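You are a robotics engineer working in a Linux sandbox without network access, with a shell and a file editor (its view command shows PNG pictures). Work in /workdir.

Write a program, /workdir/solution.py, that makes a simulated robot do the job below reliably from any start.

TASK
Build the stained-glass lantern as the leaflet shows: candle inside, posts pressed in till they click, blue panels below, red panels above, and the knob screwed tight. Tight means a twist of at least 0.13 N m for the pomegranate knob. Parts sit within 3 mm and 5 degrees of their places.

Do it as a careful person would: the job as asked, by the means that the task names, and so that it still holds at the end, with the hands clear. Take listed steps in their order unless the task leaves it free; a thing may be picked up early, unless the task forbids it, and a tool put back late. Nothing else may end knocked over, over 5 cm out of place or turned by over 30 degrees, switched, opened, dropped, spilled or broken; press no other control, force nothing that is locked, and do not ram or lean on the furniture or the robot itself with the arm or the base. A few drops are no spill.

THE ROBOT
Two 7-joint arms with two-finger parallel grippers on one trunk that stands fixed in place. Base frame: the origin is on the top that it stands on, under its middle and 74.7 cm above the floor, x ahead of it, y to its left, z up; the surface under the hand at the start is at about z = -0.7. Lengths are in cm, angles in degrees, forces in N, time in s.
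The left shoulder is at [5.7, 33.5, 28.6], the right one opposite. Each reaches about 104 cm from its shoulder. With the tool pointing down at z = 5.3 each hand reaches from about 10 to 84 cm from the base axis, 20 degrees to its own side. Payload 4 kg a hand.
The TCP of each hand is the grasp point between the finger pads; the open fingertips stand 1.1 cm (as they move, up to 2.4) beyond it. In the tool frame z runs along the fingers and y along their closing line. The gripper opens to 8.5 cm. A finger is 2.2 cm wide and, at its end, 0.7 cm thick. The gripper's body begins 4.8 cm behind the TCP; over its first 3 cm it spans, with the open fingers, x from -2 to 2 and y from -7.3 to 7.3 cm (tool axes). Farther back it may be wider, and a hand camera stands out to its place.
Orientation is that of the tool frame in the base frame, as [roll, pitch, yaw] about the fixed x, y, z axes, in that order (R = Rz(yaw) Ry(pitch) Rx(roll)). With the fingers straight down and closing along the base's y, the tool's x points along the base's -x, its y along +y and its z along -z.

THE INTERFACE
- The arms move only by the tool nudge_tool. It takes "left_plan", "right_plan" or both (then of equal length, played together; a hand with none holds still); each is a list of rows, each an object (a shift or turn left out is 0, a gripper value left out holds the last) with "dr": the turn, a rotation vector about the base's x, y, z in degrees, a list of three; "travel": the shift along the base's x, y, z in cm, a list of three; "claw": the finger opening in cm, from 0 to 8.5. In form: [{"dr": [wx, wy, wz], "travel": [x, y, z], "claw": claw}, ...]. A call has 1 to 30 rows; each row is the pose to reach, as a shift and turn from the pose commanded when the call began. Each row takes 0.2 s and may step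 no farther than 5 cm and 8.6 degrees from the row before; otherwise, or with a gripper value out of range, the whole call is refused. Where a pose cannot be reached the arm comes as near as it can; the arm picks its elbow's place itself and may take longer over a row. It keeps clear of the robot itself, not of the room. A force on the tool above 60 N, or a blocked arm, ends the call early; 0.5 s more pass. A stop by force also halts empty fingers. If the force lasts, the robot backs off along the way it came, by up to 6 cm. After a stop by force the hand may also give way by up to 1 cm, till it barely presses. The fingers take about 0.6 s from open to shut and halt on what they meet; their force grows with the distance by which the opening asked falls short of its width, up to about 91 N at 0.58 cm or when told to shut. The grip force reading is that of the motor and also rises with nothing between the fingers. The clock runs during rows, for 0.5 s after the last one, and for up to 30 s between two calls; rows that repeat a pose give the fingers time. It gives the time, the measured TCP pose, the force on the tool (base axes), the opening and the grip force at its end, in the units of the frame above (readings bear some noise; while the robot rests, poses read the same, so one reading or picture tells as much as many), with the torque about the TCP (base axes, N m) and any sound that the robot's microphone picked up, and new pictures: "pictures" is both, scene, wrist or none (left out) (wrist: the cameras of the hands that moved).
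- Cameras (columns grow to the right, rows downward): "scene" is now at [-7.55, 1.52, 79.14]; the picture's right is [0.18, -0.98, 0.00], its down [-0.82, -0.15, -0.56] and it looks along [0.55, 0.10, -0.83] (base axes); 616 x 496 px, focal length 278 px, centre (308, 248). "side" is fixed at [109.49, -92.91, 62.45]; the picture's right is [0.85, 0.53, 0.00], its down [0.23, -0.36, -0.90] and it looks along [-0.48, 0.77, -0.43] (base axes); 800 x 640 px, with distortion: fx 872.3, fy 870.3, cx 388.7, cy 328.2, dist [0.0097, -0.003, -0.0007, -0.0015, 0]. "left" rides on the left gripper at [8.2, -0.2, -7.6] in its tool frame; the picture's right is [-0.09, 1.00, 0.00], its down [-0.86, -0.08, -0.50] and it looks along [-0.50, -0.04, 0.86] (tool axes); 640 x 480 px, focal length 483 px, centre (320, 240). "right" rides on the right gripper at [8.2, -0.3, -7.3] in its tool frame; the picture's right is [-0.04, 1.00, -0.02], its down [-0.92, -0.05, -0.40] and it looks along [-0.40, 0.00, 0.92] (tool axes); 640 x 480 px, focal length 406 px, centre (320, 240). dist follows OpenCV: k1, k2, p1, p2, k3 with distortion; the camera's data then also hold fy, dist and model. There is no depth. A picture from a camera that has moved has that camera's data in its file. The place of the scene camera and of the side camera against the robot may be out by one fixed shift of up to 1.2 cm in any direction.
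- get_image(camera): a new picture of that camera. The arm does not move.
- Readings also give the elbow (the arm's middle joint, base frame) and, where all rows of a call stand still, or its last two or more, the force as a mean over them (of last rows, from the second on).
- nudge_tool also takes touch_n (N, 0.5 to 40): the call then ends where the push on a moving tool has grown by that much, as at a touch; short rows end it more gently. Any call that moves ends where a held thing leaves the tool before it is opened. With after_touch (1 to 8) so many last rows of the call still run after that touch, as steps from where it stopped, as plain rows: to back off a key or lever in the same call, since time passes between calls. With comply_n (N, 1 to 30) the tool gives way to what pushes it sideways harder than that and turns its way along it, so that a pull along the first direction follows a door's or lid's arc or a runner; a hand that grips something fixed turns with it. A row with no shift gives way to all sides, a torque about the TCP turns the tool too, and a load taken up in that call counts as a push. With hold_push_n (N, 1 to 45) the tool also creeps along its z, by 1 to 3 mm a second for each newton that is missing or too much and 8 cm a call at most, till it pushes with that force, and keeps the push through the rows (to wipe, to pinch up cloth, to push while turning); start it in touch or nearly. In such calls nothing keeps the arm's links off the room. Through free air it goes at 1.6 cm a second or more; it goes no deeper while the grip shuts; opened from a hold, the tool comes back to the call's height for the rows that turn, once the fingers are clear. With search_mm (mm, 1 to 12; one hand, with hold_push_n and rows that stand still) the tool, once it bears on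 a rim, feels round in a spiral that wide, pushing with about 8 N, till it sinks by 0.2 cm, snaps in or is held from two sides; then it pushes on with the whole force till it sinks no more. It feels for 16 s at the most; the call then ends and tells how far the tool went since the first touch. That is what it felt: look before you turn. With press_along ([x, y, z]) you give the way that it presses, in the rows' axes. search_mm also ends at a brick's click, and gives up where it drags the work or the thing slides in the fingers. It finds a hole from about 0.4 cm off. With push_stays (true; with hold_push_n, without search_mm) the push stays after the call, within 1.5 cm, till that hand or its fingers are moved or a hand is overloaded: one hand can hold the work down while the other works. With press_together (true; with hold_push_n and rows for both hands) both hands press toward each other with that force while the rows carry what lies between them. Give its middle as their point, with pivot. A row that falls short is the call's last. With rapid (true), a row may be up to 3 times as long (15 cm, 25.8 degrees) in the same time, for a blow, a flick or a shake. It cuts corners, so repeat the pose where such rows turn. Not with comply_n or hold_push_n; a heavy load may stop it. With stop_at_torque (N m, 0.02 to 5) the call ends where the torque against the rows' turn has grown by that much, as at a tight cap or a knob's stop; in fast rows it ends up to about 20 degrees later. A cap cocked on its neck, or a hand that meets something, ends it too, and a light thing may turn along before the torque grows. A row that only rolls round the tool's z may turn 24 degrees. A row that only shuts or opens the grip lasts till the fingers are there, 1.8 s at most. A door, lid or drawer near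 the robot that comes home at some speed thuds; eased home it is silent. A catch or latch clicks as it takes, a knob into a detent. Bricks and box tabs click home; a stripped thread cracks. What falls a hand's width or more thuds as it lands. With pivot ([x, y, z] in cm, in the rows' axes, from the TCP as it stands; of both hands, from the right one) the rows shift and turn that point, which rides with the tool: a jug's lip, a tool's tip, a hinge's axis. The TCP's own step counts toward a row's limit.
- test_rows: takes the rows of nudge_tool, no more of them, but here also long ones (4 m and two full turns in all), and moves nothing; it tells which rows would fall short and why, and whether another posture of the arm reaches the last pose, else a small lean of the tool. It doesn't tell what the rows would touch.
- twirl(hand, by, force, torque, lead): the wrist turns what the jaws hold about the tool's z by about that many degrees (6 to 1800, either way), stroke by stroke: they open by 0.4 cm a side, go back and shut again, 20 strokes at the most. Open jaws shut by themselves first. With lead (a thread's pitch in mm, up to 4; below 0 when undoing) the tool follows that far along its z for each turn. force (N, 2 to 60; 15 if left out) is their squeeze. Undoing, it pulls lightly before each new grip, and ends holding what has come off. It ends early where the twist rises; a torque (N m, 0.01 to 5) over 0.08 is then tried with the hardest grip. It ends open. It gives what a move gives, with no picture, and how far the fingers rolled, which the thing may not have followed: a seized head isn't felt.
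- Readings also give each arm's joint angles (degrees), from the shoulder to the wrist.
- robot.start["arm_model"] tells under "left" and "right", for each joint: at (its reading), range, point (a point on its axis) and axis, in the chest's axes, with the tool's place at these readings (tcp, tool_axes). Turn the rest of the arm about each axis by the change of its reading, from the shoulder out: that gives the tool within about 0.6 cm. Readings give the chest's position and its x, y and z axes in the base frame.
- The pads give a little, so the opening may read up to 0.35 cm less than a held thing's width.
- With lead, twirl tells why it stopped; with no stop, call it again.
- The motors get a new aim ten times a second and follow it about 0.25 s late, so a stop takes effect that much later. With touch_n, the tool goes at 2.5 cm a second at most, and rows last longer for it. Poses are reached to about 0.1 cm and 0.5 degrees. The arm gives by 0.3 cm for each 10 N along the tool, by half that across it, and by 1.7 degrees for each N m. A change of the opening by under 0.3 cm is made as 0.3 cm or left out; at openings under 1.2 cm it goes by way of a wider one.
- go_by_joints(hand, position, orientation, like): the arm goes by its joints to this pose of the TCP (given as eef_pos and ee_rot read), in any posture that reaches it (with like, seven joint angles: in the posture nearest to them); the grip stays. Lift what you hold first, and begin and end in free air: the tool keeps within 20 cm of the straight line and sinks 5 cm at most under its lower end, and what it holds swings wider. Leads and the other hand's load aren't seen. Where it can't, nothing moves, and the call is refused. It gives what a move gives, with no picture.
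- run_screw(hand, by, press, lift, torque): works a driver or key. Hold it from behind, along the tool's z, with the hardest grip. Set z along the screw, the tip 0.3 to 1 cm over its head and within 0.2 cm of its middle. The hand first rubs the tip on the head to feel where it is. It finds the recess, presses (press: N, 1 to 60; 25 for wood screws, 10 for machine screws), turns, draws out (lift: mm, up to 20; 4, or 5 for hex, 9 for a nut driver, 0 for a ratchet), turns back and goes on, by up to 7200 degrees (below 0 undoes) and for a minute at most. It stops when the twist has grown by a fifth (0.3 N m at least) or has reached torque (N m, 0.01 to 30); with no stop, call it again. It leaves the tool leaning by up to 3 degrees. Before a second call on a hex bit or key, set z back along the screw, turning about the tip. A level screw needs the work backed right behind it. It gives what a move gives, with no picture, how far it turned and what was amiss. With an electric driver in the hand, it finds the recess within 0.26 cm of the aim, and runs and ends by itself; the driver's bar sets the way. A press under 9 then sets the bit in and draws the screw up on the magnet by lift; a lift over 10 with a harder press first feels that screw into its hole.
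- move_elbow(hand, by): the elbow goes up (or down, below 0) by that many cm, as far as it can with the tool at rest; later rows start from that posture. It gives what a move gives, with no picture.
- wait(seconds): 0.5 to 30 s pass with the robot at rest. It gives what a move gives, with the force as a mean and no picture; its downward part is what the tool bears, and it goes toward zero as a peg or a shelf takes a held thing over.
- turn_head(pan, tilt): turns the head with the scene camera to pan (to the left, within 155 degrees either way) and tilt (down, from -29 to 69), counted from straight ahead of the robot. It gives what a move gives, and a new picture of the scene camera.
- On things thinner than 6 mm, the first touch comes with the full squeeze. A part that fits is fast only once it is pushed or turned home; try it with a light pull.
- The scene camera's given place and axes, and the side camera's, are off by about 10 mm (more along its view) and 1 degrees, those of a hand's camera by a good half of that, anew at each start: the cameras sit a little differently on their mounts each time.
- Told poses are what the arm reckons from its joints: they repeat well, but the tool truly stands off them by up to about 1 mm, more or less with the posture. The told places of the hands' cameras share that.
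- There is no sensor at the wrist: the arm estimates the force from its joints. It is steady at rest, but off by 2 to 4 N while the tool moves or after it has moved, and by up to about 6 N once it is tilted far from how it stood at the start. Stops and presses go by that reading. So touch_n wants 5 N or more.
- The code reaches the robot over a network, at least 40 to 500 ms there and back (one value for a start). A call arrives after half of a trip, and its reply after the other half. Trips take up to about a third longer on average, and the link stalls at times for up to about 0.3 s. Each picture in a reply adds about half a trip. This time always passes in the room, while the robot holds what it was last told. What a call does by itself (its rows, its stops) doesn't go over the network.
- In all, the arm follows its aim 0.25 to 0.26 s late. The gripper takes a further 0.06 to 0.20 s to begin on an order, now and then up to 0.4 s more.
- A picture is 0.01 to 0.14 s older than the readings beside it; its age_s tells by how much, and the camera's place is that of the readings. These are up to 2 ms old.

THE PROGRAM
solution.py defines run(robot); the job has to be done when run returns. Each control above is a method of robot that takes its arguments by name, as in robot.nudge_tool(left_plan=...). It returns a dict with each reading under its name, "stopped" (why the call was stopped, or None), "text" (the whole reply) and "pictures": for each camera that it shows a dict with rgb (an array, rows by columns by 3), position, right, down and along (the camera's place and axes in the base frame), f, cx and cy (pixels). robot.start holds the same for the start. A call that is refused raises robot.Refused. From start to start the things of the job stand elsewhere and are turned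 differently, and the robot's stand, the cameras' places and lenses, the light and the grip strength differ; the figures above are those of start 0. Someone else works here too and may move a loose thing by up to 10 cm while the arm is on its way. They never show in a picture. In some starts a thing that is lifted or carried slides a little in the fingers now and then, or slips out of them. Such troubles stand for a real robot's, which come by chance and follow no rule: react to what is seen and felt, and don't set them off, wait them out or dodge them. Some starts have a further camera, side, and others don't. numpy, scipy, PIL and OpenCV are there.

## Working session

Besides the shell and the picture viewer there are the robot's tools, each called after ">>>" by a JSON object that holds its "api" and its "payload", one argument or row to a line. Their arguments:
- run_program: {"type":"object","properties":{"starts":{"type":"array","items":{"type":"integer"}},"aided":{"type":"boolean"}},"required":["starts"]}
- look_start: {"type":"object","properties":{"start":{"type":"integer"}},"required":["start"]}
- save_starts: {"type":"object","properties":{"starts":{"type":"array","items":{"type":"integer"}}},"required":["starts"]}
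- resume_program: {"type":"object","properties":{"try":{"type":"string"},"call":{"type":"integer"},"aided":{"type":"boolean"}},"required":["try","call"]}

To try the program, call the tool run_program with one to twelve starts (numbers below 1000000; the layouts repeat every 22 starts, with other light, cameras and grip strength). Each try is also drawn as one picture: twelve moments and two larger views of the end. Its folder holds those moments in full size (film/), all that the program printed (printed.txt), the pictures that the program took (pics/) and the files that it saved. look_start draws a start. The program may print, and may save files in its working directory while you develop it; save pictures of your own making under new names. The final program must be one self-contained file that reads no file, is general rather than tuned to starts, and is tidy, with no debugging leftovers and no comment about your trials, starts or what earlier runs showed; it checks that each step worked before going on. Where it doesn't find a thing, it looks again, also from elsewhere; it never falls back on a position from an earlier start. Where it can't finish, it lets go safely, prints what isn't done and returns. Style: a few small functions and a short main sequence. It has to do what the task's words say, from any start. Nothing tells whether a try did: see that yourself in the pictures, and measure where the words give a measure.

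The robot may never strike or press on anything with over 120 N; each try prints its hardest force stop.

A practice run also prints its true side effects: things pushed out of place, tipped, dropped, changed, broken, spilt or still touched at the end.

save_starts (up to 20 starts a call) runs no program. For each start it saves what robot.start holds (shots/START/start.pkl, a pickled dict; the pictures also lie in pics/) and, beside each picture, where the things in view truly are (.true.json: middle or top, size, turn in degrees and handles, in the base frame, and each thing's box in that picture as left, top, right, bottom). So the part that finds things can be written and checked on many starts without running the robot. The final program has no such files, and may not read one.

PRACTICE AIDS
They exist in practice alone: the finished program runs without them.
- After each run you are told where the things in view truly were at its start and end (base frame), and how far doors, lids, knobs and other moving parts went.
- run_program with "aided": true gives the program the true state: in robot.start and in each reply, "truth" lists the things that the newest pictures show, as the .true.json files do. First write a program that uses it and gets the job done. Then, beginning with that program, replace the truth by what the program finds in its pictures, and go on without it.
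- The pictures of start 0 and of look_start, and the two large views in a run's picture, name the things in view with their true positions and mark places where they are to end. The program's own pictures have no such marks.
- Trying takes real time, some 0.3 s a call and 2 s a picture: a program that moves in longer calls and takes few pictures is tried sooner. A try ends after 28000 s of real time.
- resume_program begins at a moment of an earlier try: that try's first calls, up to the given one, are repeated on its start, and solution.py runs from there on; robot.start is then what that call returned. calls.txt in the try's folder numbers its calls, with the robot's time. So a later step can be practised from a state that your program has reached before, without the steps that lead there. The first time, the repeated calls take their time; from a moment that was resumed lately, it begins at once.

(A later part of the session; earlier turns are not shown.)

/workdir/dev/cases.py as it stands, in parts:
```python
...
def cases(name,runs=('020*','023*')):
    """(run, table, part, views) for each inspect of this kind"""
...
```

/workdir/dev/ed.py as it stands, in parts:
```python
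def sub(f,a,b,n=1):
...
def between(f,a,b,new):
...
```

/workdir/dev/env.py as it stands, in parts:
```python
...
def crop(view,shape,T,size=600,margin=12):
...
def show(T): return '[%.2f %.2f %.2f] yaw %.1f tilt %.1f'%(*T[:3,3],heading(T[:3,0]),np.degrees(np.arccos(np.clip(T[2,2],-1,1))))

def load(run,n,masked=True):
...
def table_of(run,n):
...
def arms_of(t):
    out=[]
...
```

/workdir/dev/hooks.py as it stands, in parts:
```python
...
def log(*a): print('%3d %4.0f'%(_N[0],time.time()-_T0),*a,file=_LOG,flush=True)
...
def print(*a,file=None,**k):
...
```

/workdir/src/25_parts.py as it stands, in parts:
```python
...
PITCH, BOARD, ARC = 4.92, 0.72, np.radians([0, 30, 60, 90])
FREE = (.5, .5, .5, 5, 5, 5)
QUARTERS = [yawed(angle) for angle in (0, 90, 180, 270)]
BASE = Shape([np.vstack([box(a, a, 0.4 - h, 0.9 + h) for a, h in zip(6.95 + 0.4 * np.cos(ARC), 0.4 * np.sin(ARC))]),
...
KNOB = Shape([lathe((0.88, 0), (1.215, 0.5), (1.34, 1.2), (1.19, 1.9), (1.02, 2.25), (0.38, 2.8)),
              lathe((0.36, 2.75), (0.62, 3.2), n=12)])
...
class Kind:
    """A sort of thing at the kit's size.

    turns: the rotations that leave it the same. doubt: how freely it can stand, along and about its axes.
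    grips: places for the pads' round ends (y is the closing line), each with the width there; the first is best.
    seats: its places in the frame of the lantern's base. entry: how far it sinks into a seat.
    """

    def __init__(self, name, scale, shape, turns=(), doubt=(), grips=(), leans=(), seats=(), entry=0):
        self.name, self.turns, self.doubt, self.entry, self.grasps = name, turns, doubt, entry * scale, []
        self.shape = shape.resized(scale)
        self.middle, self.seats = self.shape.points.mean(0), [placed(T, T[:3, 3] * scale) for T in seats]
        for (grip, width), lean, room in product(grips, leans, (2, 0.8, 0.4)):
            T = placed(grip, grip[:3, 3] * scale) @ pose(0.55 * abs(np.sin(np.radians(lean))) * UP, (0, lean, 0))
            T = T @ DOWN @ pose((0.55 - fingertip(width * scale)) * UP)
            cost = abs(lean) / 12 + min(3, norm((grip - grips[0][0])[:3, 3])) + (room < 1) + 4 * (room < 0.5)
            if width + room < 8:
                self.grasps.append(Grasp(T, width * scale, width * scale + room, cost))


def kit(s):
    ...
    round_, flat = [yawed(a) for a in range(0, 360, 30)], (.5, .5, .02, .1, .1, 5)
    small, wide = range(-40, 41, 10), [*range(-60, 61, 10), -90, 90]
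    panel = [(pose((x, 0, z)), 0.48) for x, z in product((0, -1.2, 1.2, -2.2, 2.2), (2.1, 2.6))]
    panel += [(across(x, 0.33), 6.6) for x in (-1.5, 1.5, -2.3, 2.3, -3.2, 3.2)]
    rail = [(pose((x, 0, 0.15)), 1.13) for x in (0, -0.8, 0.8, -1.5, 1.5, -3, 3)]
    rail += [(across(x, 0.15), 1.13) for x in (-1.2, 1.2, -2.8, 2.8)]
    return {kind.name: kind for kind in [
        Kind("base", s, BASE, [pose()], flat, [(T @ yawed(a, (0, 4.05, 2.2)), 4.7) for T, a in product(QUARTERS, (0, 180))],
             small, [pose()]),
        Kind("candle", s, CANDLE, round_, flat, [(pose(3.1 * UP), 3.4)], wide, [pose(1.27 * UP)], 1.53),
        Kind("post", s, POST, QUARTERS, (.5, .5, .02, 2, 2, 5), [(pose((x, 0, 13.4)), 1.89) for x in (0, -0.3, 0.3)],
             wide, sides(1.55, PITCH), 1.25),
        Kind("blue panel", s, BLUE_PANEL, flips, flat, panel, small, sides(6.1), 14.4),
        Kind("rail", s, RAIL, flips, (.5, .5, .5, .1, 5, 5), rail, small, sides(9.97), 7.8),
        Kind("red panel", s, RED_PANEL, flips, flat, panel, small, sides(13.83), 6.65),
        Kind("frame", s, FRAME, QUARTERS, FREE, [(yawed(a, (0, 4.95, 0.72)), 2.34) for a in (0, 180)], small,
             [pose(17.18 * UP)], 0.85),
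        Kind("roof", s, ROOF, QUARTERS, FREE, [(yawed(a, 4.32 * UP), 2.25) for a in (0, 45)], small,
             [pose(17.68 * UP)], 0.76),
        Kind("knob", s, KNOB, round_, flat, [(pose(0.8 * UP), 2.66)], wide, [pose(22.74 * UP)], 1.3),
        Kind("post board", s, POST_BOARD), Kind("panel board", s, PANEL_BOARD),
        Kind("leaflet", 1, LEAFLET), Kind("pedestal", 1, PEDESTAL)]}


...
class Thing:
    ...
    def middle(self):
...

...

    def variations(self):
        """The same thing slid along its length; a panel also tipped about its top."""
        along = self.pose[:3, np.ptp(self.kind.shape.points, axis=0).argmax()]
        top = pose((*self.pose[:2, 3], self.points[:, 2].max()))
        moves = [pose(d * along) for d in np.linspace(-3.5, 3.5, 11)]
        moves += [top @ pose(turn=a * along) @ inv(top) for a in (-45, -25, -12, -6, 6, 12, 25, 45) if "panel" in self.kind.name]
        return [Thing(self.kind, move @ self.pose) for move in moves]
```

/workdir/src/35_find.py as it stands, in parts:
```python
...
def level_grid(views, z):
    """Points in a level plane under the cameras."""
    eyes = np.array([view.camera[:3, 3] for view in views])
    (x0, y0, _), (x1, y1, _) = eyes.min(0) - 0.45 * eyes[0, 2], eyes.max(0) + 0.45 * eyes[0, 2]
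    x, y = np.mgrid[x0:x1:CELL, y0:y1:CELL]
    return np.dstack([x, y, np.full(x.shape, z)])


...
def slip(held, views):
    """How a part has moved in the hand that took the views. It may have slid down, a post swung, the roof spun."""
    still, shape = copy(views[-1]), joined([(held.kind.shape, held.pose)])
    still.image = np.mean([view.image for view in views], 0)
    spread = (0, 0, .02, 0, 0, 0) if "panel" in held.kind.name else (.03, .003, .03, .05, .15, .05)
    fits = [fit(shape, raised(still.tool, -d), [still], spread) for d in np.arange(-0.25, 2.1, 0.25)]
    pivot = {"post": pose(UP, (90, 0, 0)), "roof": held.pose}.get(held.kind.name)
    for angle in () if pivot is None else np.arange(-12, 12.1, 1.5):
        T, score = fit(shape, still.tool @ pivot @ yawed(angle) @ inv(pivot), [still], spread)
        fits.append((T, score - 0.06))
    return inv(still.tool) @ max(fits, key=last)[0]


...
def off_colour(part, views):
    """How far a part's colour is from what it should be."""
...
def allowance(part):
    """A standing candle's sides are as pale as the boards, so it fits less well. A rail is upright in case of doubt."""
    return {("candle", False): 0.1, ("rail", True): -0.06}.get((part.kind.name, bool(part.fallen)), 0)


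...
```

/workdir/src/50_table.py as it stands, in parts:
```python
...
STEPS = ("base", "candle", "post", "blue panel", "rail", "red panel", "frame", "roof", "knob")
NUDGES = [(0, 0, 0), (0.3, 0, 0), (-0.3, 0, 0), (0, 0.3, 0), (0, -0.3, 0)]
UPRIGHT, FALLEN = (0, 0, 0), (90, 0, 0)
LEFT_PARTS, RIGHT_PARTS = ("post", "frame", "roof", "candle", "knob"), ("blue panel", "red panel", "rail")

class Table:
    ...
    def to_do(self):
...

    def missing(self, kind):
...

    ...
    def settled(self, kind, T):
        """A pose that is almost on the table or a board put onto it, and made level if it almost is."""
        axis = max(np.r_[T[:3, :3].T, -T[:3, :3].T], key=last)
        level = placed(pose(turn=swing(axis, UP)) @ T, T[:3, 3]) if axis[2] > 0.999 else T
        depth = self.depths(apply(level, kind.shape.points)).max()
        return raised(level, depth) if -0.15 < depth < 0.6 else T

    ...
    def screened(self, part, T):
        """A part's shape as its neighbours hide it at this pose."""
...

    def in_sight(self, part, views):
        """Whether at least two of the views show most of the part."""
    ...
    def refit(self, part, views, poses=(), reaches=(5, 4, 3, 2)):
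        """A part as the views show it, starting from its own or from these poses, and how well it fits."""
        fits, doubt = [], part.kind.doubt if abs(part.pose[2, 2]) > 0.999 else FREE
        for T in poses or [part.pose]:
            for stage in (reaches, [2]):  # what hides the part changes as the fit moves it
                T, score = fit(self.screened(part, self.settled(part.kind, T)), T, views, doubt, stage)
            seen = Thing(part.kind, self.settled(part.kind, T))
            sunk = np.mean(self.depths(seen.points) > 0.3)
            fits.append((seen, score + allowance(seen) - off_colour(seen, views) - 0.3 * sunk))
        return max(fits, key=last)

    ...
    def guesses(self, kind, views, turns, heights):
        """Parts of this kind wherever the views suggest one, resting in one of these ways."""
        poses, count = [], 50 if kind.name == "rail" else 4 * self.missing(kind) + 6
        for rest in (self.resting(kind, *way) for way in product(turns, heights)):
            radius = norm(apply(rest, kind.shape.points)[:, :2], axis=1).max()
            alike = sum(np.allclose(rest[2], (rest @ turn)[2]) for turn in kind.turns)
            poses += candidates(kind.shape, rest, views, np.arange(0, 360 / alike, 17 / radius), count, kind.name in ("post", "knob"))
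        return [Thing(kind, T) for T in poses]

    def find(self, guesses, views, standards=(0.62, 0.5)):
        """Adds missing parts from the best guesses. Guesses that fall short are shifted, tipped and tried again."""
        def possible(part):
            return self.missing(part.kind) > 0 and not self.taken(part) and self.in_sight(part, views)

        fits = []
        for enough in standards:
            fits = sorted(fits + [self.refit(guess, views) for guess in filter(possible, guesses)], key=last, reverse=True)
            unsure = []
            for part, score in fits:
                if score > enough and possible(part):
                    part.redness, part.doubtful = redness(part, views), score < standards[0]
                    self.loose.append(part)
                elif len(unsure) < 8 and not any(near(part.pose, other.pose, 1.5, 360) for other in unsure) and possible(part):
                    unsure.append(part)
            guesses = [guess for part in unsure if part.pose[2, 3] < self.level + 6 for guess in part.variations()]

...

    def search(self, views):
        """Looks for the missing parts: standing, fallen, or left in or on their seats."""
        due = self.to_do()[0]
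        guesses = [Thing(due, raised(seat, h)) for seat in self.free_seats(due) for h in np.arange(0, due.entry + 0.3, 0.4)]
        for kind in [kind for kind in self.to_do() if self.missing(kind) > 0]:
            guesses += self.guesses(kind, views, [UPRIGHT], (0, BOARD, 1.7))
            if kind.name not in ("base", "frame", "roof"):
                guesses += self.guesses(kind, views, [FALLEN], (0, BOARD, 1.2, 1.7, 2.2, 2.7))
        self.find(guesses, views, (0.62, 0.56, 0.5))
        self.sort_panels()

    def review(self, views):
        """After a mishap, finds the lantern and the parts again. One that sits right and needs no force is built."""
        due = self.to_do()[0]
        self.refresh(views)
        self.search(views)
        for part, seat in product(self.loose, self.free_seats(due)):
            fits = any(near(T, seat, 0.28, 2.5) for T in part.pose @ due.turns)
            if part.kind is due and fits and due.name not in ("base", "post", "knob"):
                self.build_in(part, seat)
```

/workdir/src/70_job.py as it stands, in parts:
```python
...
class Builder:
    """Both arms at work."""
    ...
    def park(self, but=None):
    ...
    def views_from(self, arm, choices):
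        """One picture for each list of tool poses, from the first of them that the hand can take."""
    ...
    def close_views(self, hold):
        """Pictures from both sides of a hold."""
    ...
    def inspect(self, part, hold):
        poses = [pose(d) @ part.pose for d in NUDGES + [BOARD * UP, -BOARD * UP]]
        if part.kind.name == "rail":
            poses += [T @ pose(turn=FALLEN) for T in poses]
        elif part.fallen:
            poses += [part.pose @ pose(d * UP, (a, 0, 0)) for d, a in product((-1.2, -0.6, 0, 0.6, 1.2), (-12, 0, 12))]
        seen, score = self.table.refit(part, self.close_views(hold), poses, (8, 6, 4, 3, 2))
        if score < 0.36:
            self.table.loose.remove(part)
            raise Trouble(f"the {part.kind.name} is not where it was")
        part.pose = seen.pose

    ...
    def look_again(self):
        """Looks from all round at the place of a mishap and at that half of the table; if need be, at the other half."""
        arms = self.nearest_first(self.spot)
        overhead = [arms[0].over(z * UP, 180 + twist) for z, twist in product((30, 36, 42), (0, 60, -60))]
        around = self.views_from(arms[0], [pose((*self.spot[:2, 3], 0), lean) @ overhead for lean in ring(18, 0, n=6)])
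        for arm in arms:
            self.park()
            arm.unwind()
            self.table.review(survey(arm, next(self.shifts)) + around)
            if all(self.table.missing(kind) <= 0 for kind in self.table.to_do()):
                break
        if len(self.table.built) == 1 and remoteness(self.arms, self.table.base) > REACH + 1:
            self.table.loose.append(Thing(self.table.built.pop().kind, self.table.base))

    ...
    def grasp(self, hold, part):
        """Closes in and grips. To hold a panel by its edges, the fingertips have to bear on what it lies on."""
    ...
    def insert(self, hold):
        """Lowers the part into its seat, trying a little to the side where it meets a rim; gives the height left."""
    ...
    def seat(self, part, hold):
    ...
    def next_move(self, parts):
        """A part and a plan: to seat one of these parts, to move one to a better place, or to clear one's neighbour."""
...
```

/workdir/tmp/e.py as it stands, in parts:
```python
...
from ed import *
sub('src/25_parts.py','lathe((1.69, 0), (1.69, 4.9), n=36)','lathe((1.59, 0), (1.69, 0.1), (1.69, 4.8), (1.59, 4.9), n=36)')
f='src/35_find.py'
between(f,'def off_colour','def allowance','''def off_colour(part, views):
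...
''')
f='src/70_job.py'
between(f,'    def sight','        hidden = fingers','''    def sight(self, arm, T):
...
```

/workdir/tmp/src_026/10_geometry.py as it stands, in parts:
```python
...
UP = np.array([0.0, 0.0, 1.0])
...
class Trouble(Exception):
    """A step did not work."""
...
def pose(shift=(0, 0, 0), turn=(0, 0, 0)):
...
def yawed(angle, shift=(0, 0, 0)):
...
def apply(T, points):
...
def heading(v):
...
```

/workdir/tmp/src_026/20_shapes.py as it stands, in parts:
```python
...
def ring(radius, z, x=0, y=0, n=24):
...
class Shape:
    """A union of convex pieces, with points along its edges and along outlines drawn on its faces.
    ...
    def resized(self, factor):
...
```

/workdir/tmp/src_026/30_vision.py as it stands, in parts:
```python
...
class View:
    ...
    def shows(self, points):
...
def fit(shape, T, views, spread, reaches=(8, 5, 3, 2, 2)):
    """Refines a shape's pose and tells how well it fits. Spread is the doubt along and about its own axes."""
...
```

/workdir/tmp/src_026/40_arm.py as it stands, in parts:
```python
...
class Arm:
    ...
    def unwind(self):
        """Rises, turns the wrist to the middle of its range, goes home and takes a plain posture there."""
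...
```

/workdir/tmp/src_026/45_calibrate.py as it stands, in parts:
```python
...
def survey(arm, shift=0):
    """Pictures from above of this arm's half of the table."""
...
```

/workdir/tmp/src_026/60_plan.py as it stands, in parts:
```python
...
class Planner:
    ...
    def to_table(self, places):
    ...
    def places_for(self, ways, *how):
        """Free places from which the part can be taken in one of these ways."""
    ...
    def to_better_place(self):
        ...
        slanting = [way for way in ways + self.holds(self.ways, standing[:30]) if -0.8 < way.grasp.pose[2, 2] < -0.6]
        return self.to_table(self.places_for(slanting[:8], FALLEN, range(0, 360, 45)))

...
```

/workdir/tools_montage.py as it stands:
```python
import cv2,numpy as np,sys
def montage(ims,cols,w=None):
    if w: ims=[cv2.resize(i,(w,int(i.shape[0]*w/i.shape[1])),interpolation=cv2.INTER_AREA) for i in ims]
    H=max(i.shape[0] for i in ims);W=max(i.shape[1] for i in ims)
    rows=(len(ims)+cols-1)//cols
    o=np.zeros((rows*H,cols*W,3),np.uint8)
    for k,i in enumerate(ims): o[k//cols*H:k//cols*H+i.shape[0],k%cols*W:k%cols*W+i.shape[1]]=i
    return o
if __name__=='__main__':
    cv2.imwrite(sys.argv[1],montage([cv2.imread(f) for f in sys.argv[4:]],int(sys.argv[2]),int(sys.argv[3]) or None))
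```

View /tmp/m.png

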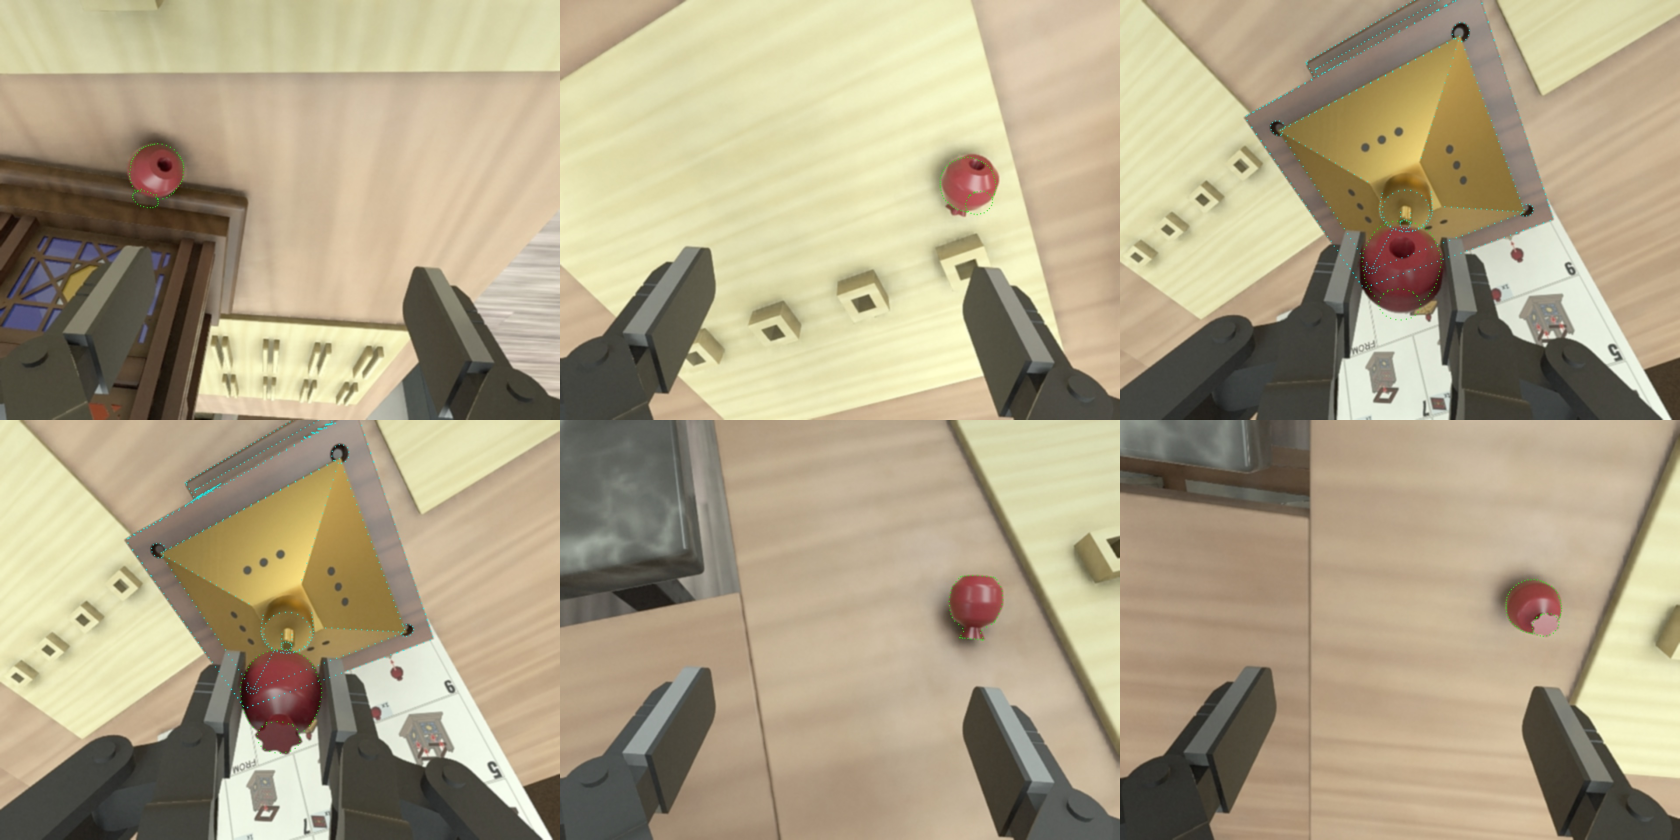

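```bash
cd /workdir && export OMP_NUM_THREADS=1 OPENBLAS_NUM_THREADS=1; cat > tmp/a4.py <<'E'
import sys; sys.path.insert(0,'dev')
from env import *
R='027_start59'
for n in (902,944,1056,1097,1138,1179,1220,1260,1363,1412,1463):
    t=table_of(R,n); p=t.loose[0]; print(n,show(p.pose),p.pose[:3,2].round(2),p.middle.round(2))
h=ConvexHull(np.vstack(KNOB.pieces)); print(sorted(set(np.degrees(np.arccos(-h.equations[:,2])).round())))
for st,ids in ((1260,(1265,1267)),(1275,(1277,1279)),(1363,(1369,1371)),(1475,(1481,1483)),(1491,(1493,1495))):
    t=table_of(R,st); p=t.loose[0]; V=[load(R,i) for i in ids]; c=apply(p.pose,1.3*UP)
    for hole in (0,0.42):
      if hole: p.kind.shape=Shape(KNOB.pieces,[ring(hole,0,n=12)[::-1]]).resized(t.size)
      out=[]
      for tilt in (0,34,75,100,130,180):
        poses=[pose(c)@yawed(y)@pose(turn=(tilt,0,0))@pose(-1.3*UP) for y in range(0,360,30)]
        q,s=t.refit(Thing(p.kind,poses[0]) if 0 else p,V,poses,(8,6,4,3,2)) if tilt==0 else max(((Thing(p.kind,T),s) for T,s in [fit(p.kind.shape,P,V,FREE,(8,6,4,3,2)) for P in poses]),key=last)
        out.append('%d>%.0f %.2f'%(tilt,np.degrees(np.arccos(q.pose[2,2])),s))
      print(st,hole,out)
E
python tmp/a4.py
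```

```text
902 [51.78 1.61 1.29] yaw -29.8 tilt 100.9 [-0.5  -0.85 -0.19] [51.01  0.3   0.99]
944 [52.09 1.33 1.42] yaw -47.0 tilt 106.1 [-0.7  -0.66 -0.28] [51.01  0.31  0.99]
1056 [52.02 1.28 1.63] yaw -45.6 tilt 114.2 [-0.65 -0.64 -0.41] [51.01  0.29  0.99]
1097 [52.10 1.31 1.46] yaw -48.0 tilt 107.8 [-0.7  -0.65 -0.31] [51.02  0.31  0.99]
1138 [52.04 1.31 1.55] yaw -46.2 tilt 111.3 [-0.67 -0.65 -0.36] [51.01  0.31  0.99]
1179 [52.02 1.28 1.62] yaw -46.2 tilt 114.1 [-0.65 -0.64 -0.41] [51.02  0.29  0.99]
1220 [52.01 1.27 1.63] yaw -48.3 tilt 114.3 [-0.66 -0.63 -0.41] [51.   0.3  1. ]
1260 [51.24 0.51 -0.33] yaw 24.6 tilt 0.0 [-0.  0.  1.] [51.24  0.51  1.22]
1363 [53.80 39.51 1.48] yaw -110.6 tilt 108.6 [-0.89  0.33 -0.32] [52.43 40.02  0.99]
1412 [53.80 39.50 1.46] yaw -109.8 tilt 107.7 [-0.9   0.32 -0.3 ] [52.41 40.    0.99]
1463 [53.80 39.49 1.47] yaw -111.3 tilt 108.1 [-0.89  0.32 -0.31] [52.42 40.    0.99]
[np.float64(0.0), np.float64(56.0), np.float64(80.0), np.float64(102.0), np.float64(113.0), np.float64(114.0), np.float64(180.0)]
1260 0 ['0>0 0.43', '34>39 0.51', '75>82 0.49', '100>111 0.61', '130>129 0.56', '180>177 0.42']
1260 0.42 ['0>0 0.43', '34>39 0.51', '75>73 0.48', '100>108 0.47', '130>121 0.56', '180>176 0.41']
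1275 0 ['0>0 0.40', '34>29 0.48', '75>79 0.42', '100>114 0.61', '130>127 0.64', '180>178 0.48']
1275 0.42 ['0>0 0.40', '34>29 0.48', '75>80 0.38', '100>106 0.50', '130>140 0.55', '180>177 0.34']
1363 0 ['0>11 0.52', '34>43 0.50', '75>78 0.53', '100>110 0.67', '130>135 0.58', '180>174 0.61']
1363 0.42 ['0>11 0.52', '34>43 0.50', '75>78 0.53', '100>110 0.67', '130>119 0.59', '180>172 0.56']
1475 0 ['0>13 0.40', '34>42 0.52', '75>81 0.64', '100>104 0.50', '130>129 0.61', '180>178 0.54']
1475 0.42 ['0>13 0.40', '34>42 0.52', '75>81 0.64', '100>104 0.50', '130>128 0.54', '180>178 0.50']
1491 0 ['0>0 0.63', '34>31 0.42', '75>73 0.36', '100>109 0.40', '130>138 0.47', '180>177 0.56']
1491 0.42 ['0>0 0.63', '34>31 0.42', '75>73 0.36', '100>109 0.35', '130>137 0.39', '180>174 0.50']
```

```bash
cd /workdir && python - <<'E'
import pickle,os,numpy as np
prev=None
for n in range(294,520):
    f=f'/workdir/runs/027_start59/v{n}.pkl'
    if not os.path.exists(f): continue
    d=pickle.load(open(f,'rb'))
    r=[(x['centre'],x['tilt']) for x in d['truth'] or [] if 'red' in x['name'] and x['centre'][0]<45]
    if r and r!=prev: print(n,r,d['tool'][:3,3].round(1)); prev=r
    elif 326<n<362: print('  ',n,bool(r),d['tool'][:3,3].round(1),d['tool'][:3,2].round(2),d['tool'][:3,0].round(2))
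E
awk '($1>=328 && $1<=352)' runs/027_start59/log.txt | cut -c1-200
```

```text
304 [([41.6, -36.1, 1.3], 83)] [ 37.7 -31.8  11. ]
317 [([41.0, -36.5, 0.7], 90)] [ 48.5 -33.4  12.8]
   328 True [ 52.5 -21.6  11.4] [ 0.14  0.04 -0.99] [-0.04 -1.   -0.05]
   338 True [ 62.9 -33.5  11.1] [-0.  0. -1.] [0.09 1.   0.  ]
   340 True [ 48.9 -32.2  11.1] [ 0.  0. -1.] [0.09 1.   0.  ]
   349 True [45.2 11.2 48.6] [ 0.   -0.71 -0.71] [ 1. -0.  0.]
   351 True [45.3 16.6 43. ] [ 0.   -0.7  -0.71] [ 1. -0.  0.]
328  849   fit inspect 0.67 d[-0.15  0.14 -0.09] r[-8.9 -0.1  6.5] [0.67 0.67 0.67]
328  849   plan right blue panel SLIDE grasp [0.10 2.76 -1.24] y90.0 t65.9 open 1.5 from [57.21 -29.60 2.16] y84.5 t65.9 to [56.21 -29.52 1.70] y84.9 t90.0
329  851     l  {} [52.46, -21.57, 20.92] F [0.7, 0.6, -0.3] M 0.06 w 8.52 0.1 left hand out of reach, approached as far as the arm can: row 3 (row 3: joint 4 at its end (1 is at the shoulder); short 
334  864     r  {'touch_n': 6} [57.27, -29.62, 5.26] F [0.9, -0.1, 1.7] M 0.05 w 1.44 0.0 stopped in row 15: touch
334  864    left [ 0.06 -0.02  0.58] of 2.5
335  867     r  {'hold_push_n': 6} [56.39, -29.53, 5.04] F [2.5, -0.7, 6.0] M 0.09 w 1.44 0.3 
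336  870 ADVANCE blue panel [-11   1  21  88   0  91  42] [ 6 39  4 92 -4 49 -6]
340  878   fit inspect 0.69 d[-0.04  0.69 -0.05] r[-0.2  0.3  0.2] [0.69 0.69 0.69]
340  878   plan right blue panel SEAT HANDOVER grasp [3.36 1.45 0.00] y180.0 t90.0 open 7.7 from [56.16 -29.56 2.38] y-94.8 t89.8 to [45.85 -13.48 6.08] y169.2 t0.0
342  884     r  {'touch_n': 7} [55.91, -32.88, 3.3] F [1.4, 0.9, -2.1] M 0.0 w 7.73 0.1 
343  886     r  {} [55.94, -32.89, 3.34] F [1.7, 0.9, -1.6] M 0.0 w 6.91 2.5 
344  887     r  {} [55.95, -32.91, 3.45] F [2.0, 1.0, 0.2] M 0.1 w 6.91 46.3 
```

```bash
cd /workdir && awk '($1>=294 && $1<=306)' runs/027_start59/log.txt | cut -c1-200; echo; awk '($1>=389 && $1<=397)' runs/026_start59/log.txt | cut -c1-200; grep -h "panel RELAY" runs/0[12]*/log.txt | wc -l
```

```text
294  748   fit inspect 0.77 d[-0.05  0.05 -0.08] r[-1.8 -0.3  0.4] [0.77 0.77 0.77]
294  750   plan right red panel RELAY grasp [0.00 0.00 4.07] y180.0 t0.0 open 2.5 from [63.37 -27.85 3.89] y-98.8 t0.0 to [42.00 -40.00 3.89] y180.0 t0.0
296  757     r  {'touch_n': 7} [63.35, -27.89, 7.99] F [-0.2, -1.3, -0.2] M 0.03 w 2.47 0.0 
297  759     r  {} [63.36, -27.89, 8.01] F [-0.2, -1.2, -0.2] M 0.03 w 0.48 49.2 
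300  770     r  {'touch_n': 6} [41.93, -39.97, 8.02] F [1.0, -0.2, -0.7] M 0.13 w 0.48 49.4 stopped in row 15: touch
300  770    left [-0.03  0.03  0.01] of 2.0
301  772     r  {} [41.93, -39.97, 8.01] F [1.3, -0.2, -1.4] M 0.12 w 2.47 0.1 
302  774 ADVANCE blue panel [ 0  1 33 89  0 90 42] [-11  22   0 117  -1  41  12]
306  783   fit inspect 0.74 d[-0.01 -0.05  0.05] r[ 0.   0.1 -0. ] [0.74 0.74 0.74]
306  785   plan right rail RELAY grasp [1.25 0.00 2.10] y180.0 t10.0 open 2.0 from [43.96 -28.84 1.02] y113.8 t0.0 to [42.00 12.00 1.02] y-90.0 t0.0

389 1547   fit inspect 0.79 d[0.01 0.01 0.02] r[-0.1 -0.  -0. ] [0.79 0.79 0.79]
389 1548   plan right red panel RELAY grasp [0.00 0.00 4.07] y180.0 t0.0 open 2.5 from [63.37 -27.85 3.89] y-98.8 t0.0 to [42.00 -40.00 3.89] y180.0 t0.0
391 1554     r  {'touch_n': 7} [63.45, -27.87, 7.98] F [1.4, -0.8, -0.3] M 0.11 w 2.47 0.0 
392 1557     r  {} [63.45, -27.88, 8.0] F [1.3, -0.7, -0.3] M 0.1 w 0.48 48.4 
395 1570     r  {'touch_n': 6} [42.02, -39.99, 7.97] F [1.0, -0.3, -0.8] M 0.11 w 0.48 48.7 stopped in row 15: touch
395 1570    left [ 0.04  0.01 -0.03] of 2.0
396 1572     r  {} [42.02, -40.0, 7.96] F [1.0, -0.4, -1.1] M 0.12 w 2.47 0.0 
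397 1575 ADVANCE blue panel [12  1 44 89 -1 90 43] [-32  25 -27 116  16  43  -5]
10
```

```bash
cd /workdir && export OMP_NUM_THREADS=1 OPENBLAS_NUM_THREADS=1; cp -r src tmp/src_027; python - <<'E'
import sys; sys.path.insert(0,'dev')
from ed import *
f='src/25_parts.py'
sub(f,'''    seats: its places in the frame of the lantern's base. entry: how far it sinks into a seat.
''','''    seats: its places in the frame of the lantern's base. entry: how far it sinks into a seat.
    falls: the tilts at which it can lie.
''')
sub(f,'''seats=(), entry=0):
        self.name, self.turns, self.doubt, self.entry, self.grasps = name, turns, doubt, entry * scale, []
        self.shape = shape.resized(scale)
''','''seats=(), entry=0, falls=(90,)):
        self.name, self.turns, self.doubt, self.entry, self.grasps = name, turns, doubt, entry * scale, []
        self.shape, self.falls = shape.resized(scale), [(tilt, 0, 0) for tilt in falls]
''')
sub(f,'''             small, [pose()]),''','''             small, [pose()], falls=()),''')
sub(f,'''[pose(17.18 * UP)], 0.85),''','''[pose(17.18 * UP)], 0.85, falls=()),''')
sub(f,'''[pose(17.68 * UP)], 0.76),''','''[pose(17.68 * UP)], 0.76, falls=()),''')
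sub(f,'''[(pose(0.8 * UP), 2.66)], wide, [pose(22.74 * UP)], 1.3),''','''[(pose(0.8 * UP), 2.66)], range(-150, 151, 10), [pose(22.74 * UP)], 1.3,
             falls=(80, 113, 180)),''')
sub(f,'''    def variations(self):''','''    def poses_nearby(self):
        """Poses that a look from afar may have mistaken for this one."""
        poses = [pose(d) @ self.pose for d in NUDGES + [BOARD * UP, -BOARD * UP]]
        if self.kind.name == "rail":
            poses += [T @ pose(turn=FALLEN) for T in poses]
        elif self.kind.name == "knob":
            poses += [pose(self.middle) @ T @ pose(turn=turn) @ pose(-self.kind.middle)
                      for T, turn in product(self.kind.turns, [UPRIGHT] + self.kind.falls)]
        elif self.fallen:
            poses += [self.pose @ pose(d * UP, (a, 0, 0)) for d, a in product((-1.2, -0.6, 0, 0.6, 1.2), (-12, 0, 12))]
        return poses

    def variations(self):''')
sub(f,'''FREE = (.5, .5, .5, 5, 5, 5)
''','''FREE, UPRIGHT, FALLEN = (.5, .5, .5, 5, 5, 5), (0, 0, 0), (90, 0, 0)
NUDGES = [(0, 0, 0), (0.3, 0, 0), (-0.3, 0, 0), (0, 0.3, 0), (0, -0.3, 0)]
''')
f='src/50_table.py'
sub(f,'''NUDGES = [(0, 0, 0), (0.3, 0, 0), (-0.3, 0, 0), (0, 0.3, 0), (0, -0.3, 0)]
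UPRIGHT, FALLEN = (0, 0, 0), (90, 0, 0)
''','''SURE, LIKELY, DOUBTFUL = 0.62, 0.56, 0.5  # how well a part that is looked for has to fit
''')
sub(f,'standards=(0.62, 0.5)','standards=(SURE, DOUBTFUL)')
sub(f,'score < standards[0]','score < SURE')
sub(f,'''        fits, doubt = [], part.kind.doubt if abs(part.pose[2, 2]) > 0.999 else FREE
        for T in poses or [part.pose]:
''','''        fits = []
        for T in poses or [part.pose]:
            doubt = part.kind.doubt if abs(T[2, 2]) > 0.999 else FREE
''')
sub(f,'''        axis = max(np.r_[T[:3, :3].T''','''        if kind.name in ("candle", "knob"):  # they are round, so their y axis can be taken as level
            T = T @ yawed(heading(T[2]))
        axis = max(np.r_[T[:3, :3].T''')
sub(f,'''        return [Thing(kind, T) for T in poses]
''','''        return [Thing(kind, T) for T in poses if abs(T[1, 3]) < 65]
''')
sub(f,'def search(self, views):','def search(self, views, standards):')
sub(f,'''            guesses += self.guesses(kind, views, [UPRIGHT], (0, BOARD, 1.7))
            if kind.name not in ("base", "frame", "roof"):
                guesses += self.guesses(kind, views, [FALLEN], (0, BOARD, 1.2, 1.7, 2.2, 2.7))
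        self.find(guesses, views, (0.62, 0.56, 0.5))
''','''            guesses += self.guesses(kind, views, [UPRIGHT], (0, BOARD, 1.7))
            guesses += self.guesses(kind, views, kind.falls, (0, BOARD, 1.2, 1.7, 2.2, 2.7))
        self.find(guesses, views, standards)
''')
sub(f,'def review(self, views):','def review(self, views, standards):')
sub(f,'self.search(views)','self.search(views, standards)')
f='src/35_find.py'
sub(f,'''so it fits less well. A rail is upright in case of doubt."""
    return {("candle", False): 0.1, ("rail", True): -0.06}.get((part.kind.name, bool(part.fallen)), 0)''','''so it fits less well. In doubt, rails and the knob are upright."""
    if part.kind.name == "knob":
        return 0.07 * (part.pose[2, 2] > 0.999)
    return {("candle", False): 0.1, ("rail", True): -0.06}.get((part.kind.name, bool(part.fallen)), 0)''')
sub(f,'''    return inv(still.tool) @ max(fits, key=last)[0]
''','''    T, score = max(fits, key=last)
    if score < 0.27:
        raise Trouble(f"the {held.kind.name} sits askew in the hand")
    return inv(still.tool) @ T
''')
f='src/60_plan.py'
sub(f,'self.places_for(slanting[:8], FALLEN, range(0, 360, 45))','self.places_for(slanting[:8], self.kind.falls[0], range(0, 360, 45))')
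sub(f,'''        return self.to_table(self.places_for(slanting[:8], self.kind.falls[0], range(0, 360, 45)))''','''        return slanting and self.to_table(self.places_for(slanting[:8], self.kind.falls[0], range(0, 360, 45)))''')
f='src/70_job.py'
between(f,'        poses = [pose(d) @ part.pose for d in NUDGES','        seen, score =','')
sub(f,'self.close_views(hold), poses, (8','self.close_views(hold), part.poses_nearby(), (8')
sub(f,'''        around = self.views_from(arms[0], [pose((*self.spot[:2, 3], 0), lean) @ overhead for lean in ring(18, 0, n=6)])
        for arm in arms:
            self.park()
            arm.unwind()
            self.table.review(survey(arm, next(self.shifts)) + around)
''','''        views = self.views_from(arms[0], [pose((*self.spot[:2, 3], 0), lean) @ overhead for lean in ring(18, 0, n=6)])
        for arm, standards in zip(arms, [(SURE, SURE, SURE), (SURE, LIKELY, DOUBTFUL)]):
            self.park()
            arm.unwind()
            views += survey(arm, next(self.shifts))
            self.table.review(views, standards)
''')
sub('src/35_find.py','eyes.min(0) - 0.45 * eyes[0, 2], eyes.max(0) + 0.45 * eyes[0, 2]','eyes.min(0) - 22, eyes.max(0) + 22')
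E
cat > tmp/a5.py <<'E'
import sys; sys.path.insert(0,'dev')
from cases import *
for tag,t,p,V in cases('knob',('02[3-6]*',)):
    t0=time.time(); ps=p.poses_nearby(); q,s=t.refit(p,V,ps,(8,6,4,3,2))
    o=[T for T in ps if abs(T[2,2]-q.pose[2,2])>0.3]; q2,s2=t.refit(p,V,o,(8,6,4,3,2))
    print(tag,'%.0f -> %.0f %.2f | %.0f %.2f'%(np.degrees(np.arccos(p.pose[2,2].clip(-1,1))),np.degrees(np.arccos(q.pose[2,2].clip(-1,1))),s,np.degrees(np.arccos(q2.pose[2,2].clip(-1,1))),s2),'%.0fs'%(time.time()-t0),end=';  ')
E
cat > tmp/a6.py <<'E'
import sys; sys.path.insert(0,'dev')
from env import *
R='027_start59'
b=Builder.__new__(Builder)
for st,ids in ((1260,(1265,1267)),(1275,(1277,1279)),(1363,(1369,1371)),(1475,(1481,1483)),(1491,(1493,1495))):
    t=b.table=table_of(R,st); b.arms=arms_of(t); p=t.loose[0]; V=[load(R,i) for i in ids]
    q,s=t.refit(p,V,p.poses_nearby(),(8,6,4,3,2)); p.pose=q.pose; t0=time.time()
    try: _,pl=b.next_move([p]); print(st,show(q.pose),'%.2f'%s,pl.start.arm.name,show(pl.start.grasp.pose),show(pl.goal.pose),'%.0fs'%(time.time()-t0))
    except Trouble as e: print(st,show(q.pose),'%.2f'%s,e)
E
python tmp/a5.py > /tmp/a5.txt 2>&1 & python tmp/a6.py; wait; cat /tmp/a5.txt; cat dev/mock2.py
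```

```text
1260 [50.04 1.67 2.23] yaw -34.8 tilt 119.0 0.68 left [1.58 0.00 0.41] yaw 0.0 tilt 60.0 [46.00 12.00 1.59] yaw 180.0 tilt 80.0 12s
1275 [59.42 7.85 2.52] yaw 150.6 tilt 117.2 0.68 right [1.71 0.00 1.98] yaw 180.0 tilt 110.0 [46.00 8.00 1.59] yaw -90.0 tilt 80.0 13s
1363 [53.77 39.43 1.56] yaw 159.2 tilt 111.6 0.67 left [-1.58 0.00 2.23] yaw 180.0 tilt 120.0 [58.00 40.00 0.84] yaw 135.0 tilt 80.0 12s
1475 [54.29 40.08 0.88] yaw -46.5 tilt 81.6 0.64 left [-0.91 0.00 2.69] yaw 180.0 tilt 150.0 [54.00 40.00 -0.33] yaw 180.0 tilt 0.0 2s
1491 [53.98 40.11 -0.33] yaw -157.8 tilt 0.0 0.70 left [0.00 0.00 2.66] yaw 180.0 tilt 180.0 [46.69 -8.51 23.55] yaw 137.6 tilt 0.0 0s
023_start44:568 0 -> 0 0.70 | 119 0.56 1s;  023_start49:692 0 -> 0 0.67 | 74 0.51 1s;  023_start49:705 0 -> 0 0.63 | 115 0.59 1s;  023_start50:779 0 -> 0 0.67 | 110 0.38 1s;  024_start46:509 0 -> 107 0.69 | 0 0.68 1s;  024_start46:522 0 -> 0 0.70 | 112 0.62 1s;  024_start47:500 0 -> 0 0.63 | 73 0.50 1s;  024_start53:525 0 -> 0 0.72 | 106 0.62 1s;  024_start53:537 0 -> 0 0.69 | 111 0.60 1s;  024_start54:565 0 -> 0 0.72 | 110 0.62 1s;  024_start63:589 0 -> 113 0.53 | 0 0.51 1s;  024_start65:591 0 -> 0 0.66 | 76 0.45 1s;  025_start48:1017 0 -> 0 0.64 | 111 0.58 1s;  025_start48:1073 0 -> 0 0.62 | 75 0.51 1s;  025_start51:790 0 -> 0 0.75 | 77 0.49 1s;  025_start51:847 0 -> 0 0.74 | 95 0.48 1s;  025_start51:859 0 -> 0 0.71 | 78 0.63 1s;  026_start55:580 0 -> 0 0.60 | 115 0.43 1s;  026_start56:548 0 -> 0 0.69 | 110 0.61 1s;  026_start57:788 0 -> 0 0.70 | 117 0.48 1s;  026_start57:801 0 -> 0 0.65 | 113 0.54 1s;  026_start60:626 0 -> 0 0.72 | 106 0.63 1s;  026_start60:638 0 -> 0 0.68 | 114 0.60 1s;  026_start62:535 0 -> 0 0.60 | 110 0.55 1s;  026_start64:539 0 -> 0 0.76 | 119 0.54 1s;  026_start64:551 0 ->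 77 0.77 | 0 0.75 1s;  026_start83:709 0 -> 0 0.79 | 107 0.63 1s;  026_start83:722 0 -> 0 0.61 | 112 0.52 1s;  # lying parts: mock2.py kind starts...
import sys; A=sys.argv[1:]; sys.argv=['x']
exec(open('dev/mock.py').read())
rng=np.random.default_rng(0); name=A[0]
for n in A[1:]:
  for trial in range(4):
    b,t=setup(int(n)); CUR[0]=t; OUT.clear()
    for a in b.arms: a.pose=a.home
    while t.to_do()[0].name=='base': b.advance(t.to_do()[0])
    k=t.kinds[name]
    while t.to_do()[0] is not k:
        q=t.to_do()[0]; t.build_in(next(p for p in t.loose if p.kind is q),t.free_seats(q)[0])
    parts=[p for p in t.loose if p.kind is k]; part=parts[trial%len(parts)]
    for p in parts:
        if p is not part: t.build_in(p,max(t.free_seats(k),key=lambda T:norm(T[:3,3]-b.arms[0].shoulder)))
    H=t.heights(part)
    while 1:
        yaw=rng.uniform(0,360); T=yawed(yaw,(*(part.pose[:2,3]+rng.normal(0,2,2)),0))@t.resting(k,FALLEN); P=apply(T,k.shape.skin); g=H.close[H.cells(P)]
        if g.max()<t.level+1: part.pose=raised(T,g.max()-t.level); break
    OUT.clear(); t0=time.time(); s=show(part.pose)
    for i in range(5):
        if not t.free_seats(k): break
        try: b.advance(k)
        except Trouble as e: OUT.append('FAIL %s'%e); break
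    print(n,s,'top dir %.0f'%heading(T[:3,2]),'|',' '.join(OUT)[:200],'%.0fs'%(time.time()-t0),flush=True)
```

```bash
cd /workdir && export OMP_NUM_THREADS=1 OPENBLAS_NUM_THREADS=1; python - <<'E'
import sys; sys.path.insert(0,'dev')
from ed import *
between('src/25_parts.py','        elif self.kind.name == "knob":\n            poses += [pose(self.middle)','        elif self.fallen:','')
E
cat > dev/rev2.py <<'E'
# rev2.py part runs... : replays every look_again (state before + the part being handled removed)
import sys,re; sys.path.insert(0,'dev')
from env import *
part_i,parts_n=map(int,sys.argv[1].split('/')); only=sys.argv[2]; k=0
for d in sys.argv[3:]:
    R=d[5:]; st=None; jobs=[]; cur=None
    for l in open(d+'/log.txt'):
        if m:=re.search(r'^ *(\d+) +\d+ ADVANCE ([a-z ]+)',l): st=int(m[1]); cur=dict(st=st,kind=m[2].strip(),at=None,V=[],old=[]); jobs.append(cur)
        if cur and (m:=re.search(r' plan \w+ .*from \[(.*?)\]',l)): cur['at']=np.array(m[1].split(),float)
        if cur and (m:=re.search(r'review (\[[0-9, ]+\])(.*)',l)): cur['V'].append(eval(m[1])); cur['n']=int(l.split()[0])
    for j in jobs:
        if not j['V'] or not re.search(only,j['kind']): continue
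        k+=1
        if k%parts_n!=part_i: continue
        t=table_of(R,j['st']); c=[p for p in t.loose if p.kind.name==j['kind']]
        if j['at'] is not None: t.loose.remove(min(t.loose,key=lambda x:norm(x.pose[:3,3]-j['at'])))
        elif len(c)==1 or 'panel' in j['kind']:
            for p in c: t.loose.remove(p)
        old=list(t.loose); ids=[]; t0=time.time()
        for vs,std in zip(j['V'],[(SURE,SURE,SURE),(SURE,LIKELY,DOUBTFUL)]):
            ids+=[i for i in sorted(vs) if i not in ids]; V=[load(R,i) for i in ids]; t.review(V,std)
            if all(t.missing(q)<=0 for q in t.to_do()): break
        print(R,j['n'],len(V),'%.0fs'%(time.time()-t0),'missing',{n:t.missing(q) for n,q in t.kinds.items() if t.missing(q)>0},[(p.kind.name,show(p.pose),'%.2f'%t.refit(p,V)[1]) for p in t.loose if p not in old],flush=True)
E
(timeout 560 python dev/rev2.py 0/2 knob runs/025* runs/027* > /tmp/r0.txt 2>&1 &) ; timeout 560 python dev/rev2.py 1/2 knob runs/025* runs/027* > /tmp/r1.txt 2>&1; sleep 15; sort /tmp/r0.txt /tmp/r1.txt
```

```text
025_start48 1068 18 56s missing {} [('knob', '[33.89 12.90 0.09] yaw -140.6 tilt 0.0', '0.82')]
025_start51 840 18 70s missing {} [('knob', '[32.51 49.42 0.25] yaw 106.0 tilt 0.0', '0.79')]
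027_start59 1014 30 229s missing {} [('knob', '[51.24 0.51 -0.33] yaw -25.9 tilt 0.0', '0.57')]
027_start59 1056 18 84s missing {} [('knob', '[51.63 1.36 2.27] yaw -114.6 tilt 128.9', '0.62')]
027_start59 1097 18 82s missing {} [('knob', '[52.01 1.26 1.66] yaw -136.2 tilt 115.0', '0.64')]
027_start59 1138 18 96s missing {'knob': 1} []
027_start59 1179 18 64s missing {} [('knob', '[51.24 0.50 -0.33] yaw 29.6 tilt 0.0', '0.63')]
027_start59 1220 18 95s missing {'knob': 1} []
027_start59 902 18 78s missing {'knob': 1} []
027_start59 944 18 67s missing {} [('knob', '[52.03 1.30 1.61] yaw -136.1 tilt 113.7', '0.65')]
```

```bash
cd /workdir && export OMP_NUM_THREADS=1 OPENBLAS_NUM_THREADS=1; pkill -f rev2.py; python - <<'E'
import sys; sys.path.insert(0,'dev')
from ed import *
sub('src/35_find.py','''In doubt, rails and the knob are upright."""
    if part.kind.name == "knob":
        return 0.07 * (part.pose[2, 2] > 0.999)
''','''A rail is upright in case of doubt."""
''')
E
cat > tmp/a7.py <<'E'
import sys,re; sys.path.insert(0,'dev')
from env import *
R='027_start59'
t=table_of(R,1179); p=t.loose[0]; up=Thing(p.kind,pose((51.24,.51,-.33)))
for l in open(f'runs/{R}/log.txt'):
    if (m:=re.search(r'review (\[[0-9, ]+\])',l)) and 900<int(l.split()[0])<1261:
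        V=[load(R,i) for i in sorted(eval(m[1]))]; q,s=t.refit(p,V); u,su=t.refit(p,V,[up.pose])
        print(l.split()[0],len(V),show(q.pose),'%.2f col %.2f'%(s,off_colour(q,V)),'up %.2f col %.2f'%(su,off_colour(u,V)),t.in_sight(q,V),' '.join('%.2f'%fit(t.screened(p,q.pose),q.pose,[v],(0,)*6,[2])[1] for v in V if v.shows(q.points)))
        if int(l.split()[0])==985: cv2.imwrite('/tmp/m.png',np.vstack([np.hstack([crop(v,t.screened(p,q.pose),q.pose,220) for v in [v for v in V if v.shows(q.points)][i:i+6]]) for i in (0,6)]))
E
python tmp/a7.py
```

```text
902 18 [51.92 1.32 1.78] yaw -135.7 tilt 117.4 0.58 col 0.00 up 0.39 col 0.00 True 0.00 0.41 0.64 0.63 0.54 0.00 0.00 0.00 0.72 0.75 0.69 0.43
944 18 [52.03 1.31 1.62] yaw -135.9 tilt 114.0 0.62 col 0.00 up 0.51 col 0.00 True 0.08 0.68 0.60 0.57 0.60 0.32 0.69 0.71 0.70 0.63 0.69 0.78 0.75 0.66
985 18 [52.01 1.26 1.69] yaw -136.0 tilt 115.6 0.58 col 0.00 up 0.49 col 0.00 True 0.38 0.67 0.63 0.65 0.64 0.29 0.62 0.65 0.63 0.72 0.70 0.62
1014 18 [51.98 1.24 1.72] yaw -136.6 tilt 116.3 0.55 col 0.00 up 0.33 col 0.00 True 0.40 0.68 0.61 0.65 0.66 0.29 0.00 0.00 0.79 0.73 0.68 0.44
1056 18 [52.03 1.30 1.65] yaw -135.7 tilt 114.7 0.63 col 0.00 up 0.52 col 0.00 True 0.37 0.66 0.60 0.54 0.58 0.29 0.66 0.68 0.67 0.62 0.72 0.78 0.77 0.68
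1097 18 [52.02 1.26 1.68] yaw -136.3 tilt 115.4 0.58 col 0.00 up 0.50 col 0.00 True 0.39 0.67 0.66 0.58 0.64 0.30 0.64 0.66 0.62 0.78 0.69 0.64
1138 18 [51.99 1.31 1.67] yaw -135.0 tilt 115.2 0.60 col 0.00 up 0.52 col 0.00 True 0.33 0.64 0.59 0.59 0.61 0.27 0.62 0.71 0.75 0.74 0.69
1179 18 [52.04 1.29 1.63] yaw -136.2 tilt 114.3 0.63 col 0.00 up 0.54 col 0.00 True 0.41 0.68 0.61 0.54 0.56 0.29 0.66 0.70 0.69 0.67 0.71 0.77 0.76 0.65
1220 18 [52.00 1.28 1.69] yaw -136.1 tilt 115.6 0.59 col 0.00 up 0.48 col 0.00 True 0.37 0.68 0.64 0.59 0.57 0.28 0.65 0.68 0.68 0.74 0.71 0.66
1260 18 [51.99 1.27 1.71] yaw -135.4 tilt 116.0 0.61 col 0.00 up 0.53 col 0.00 True 0.37 0.65 0.62 0.65 0.64 0.28 0.61 0.65 0.76 0.72 0.63
```

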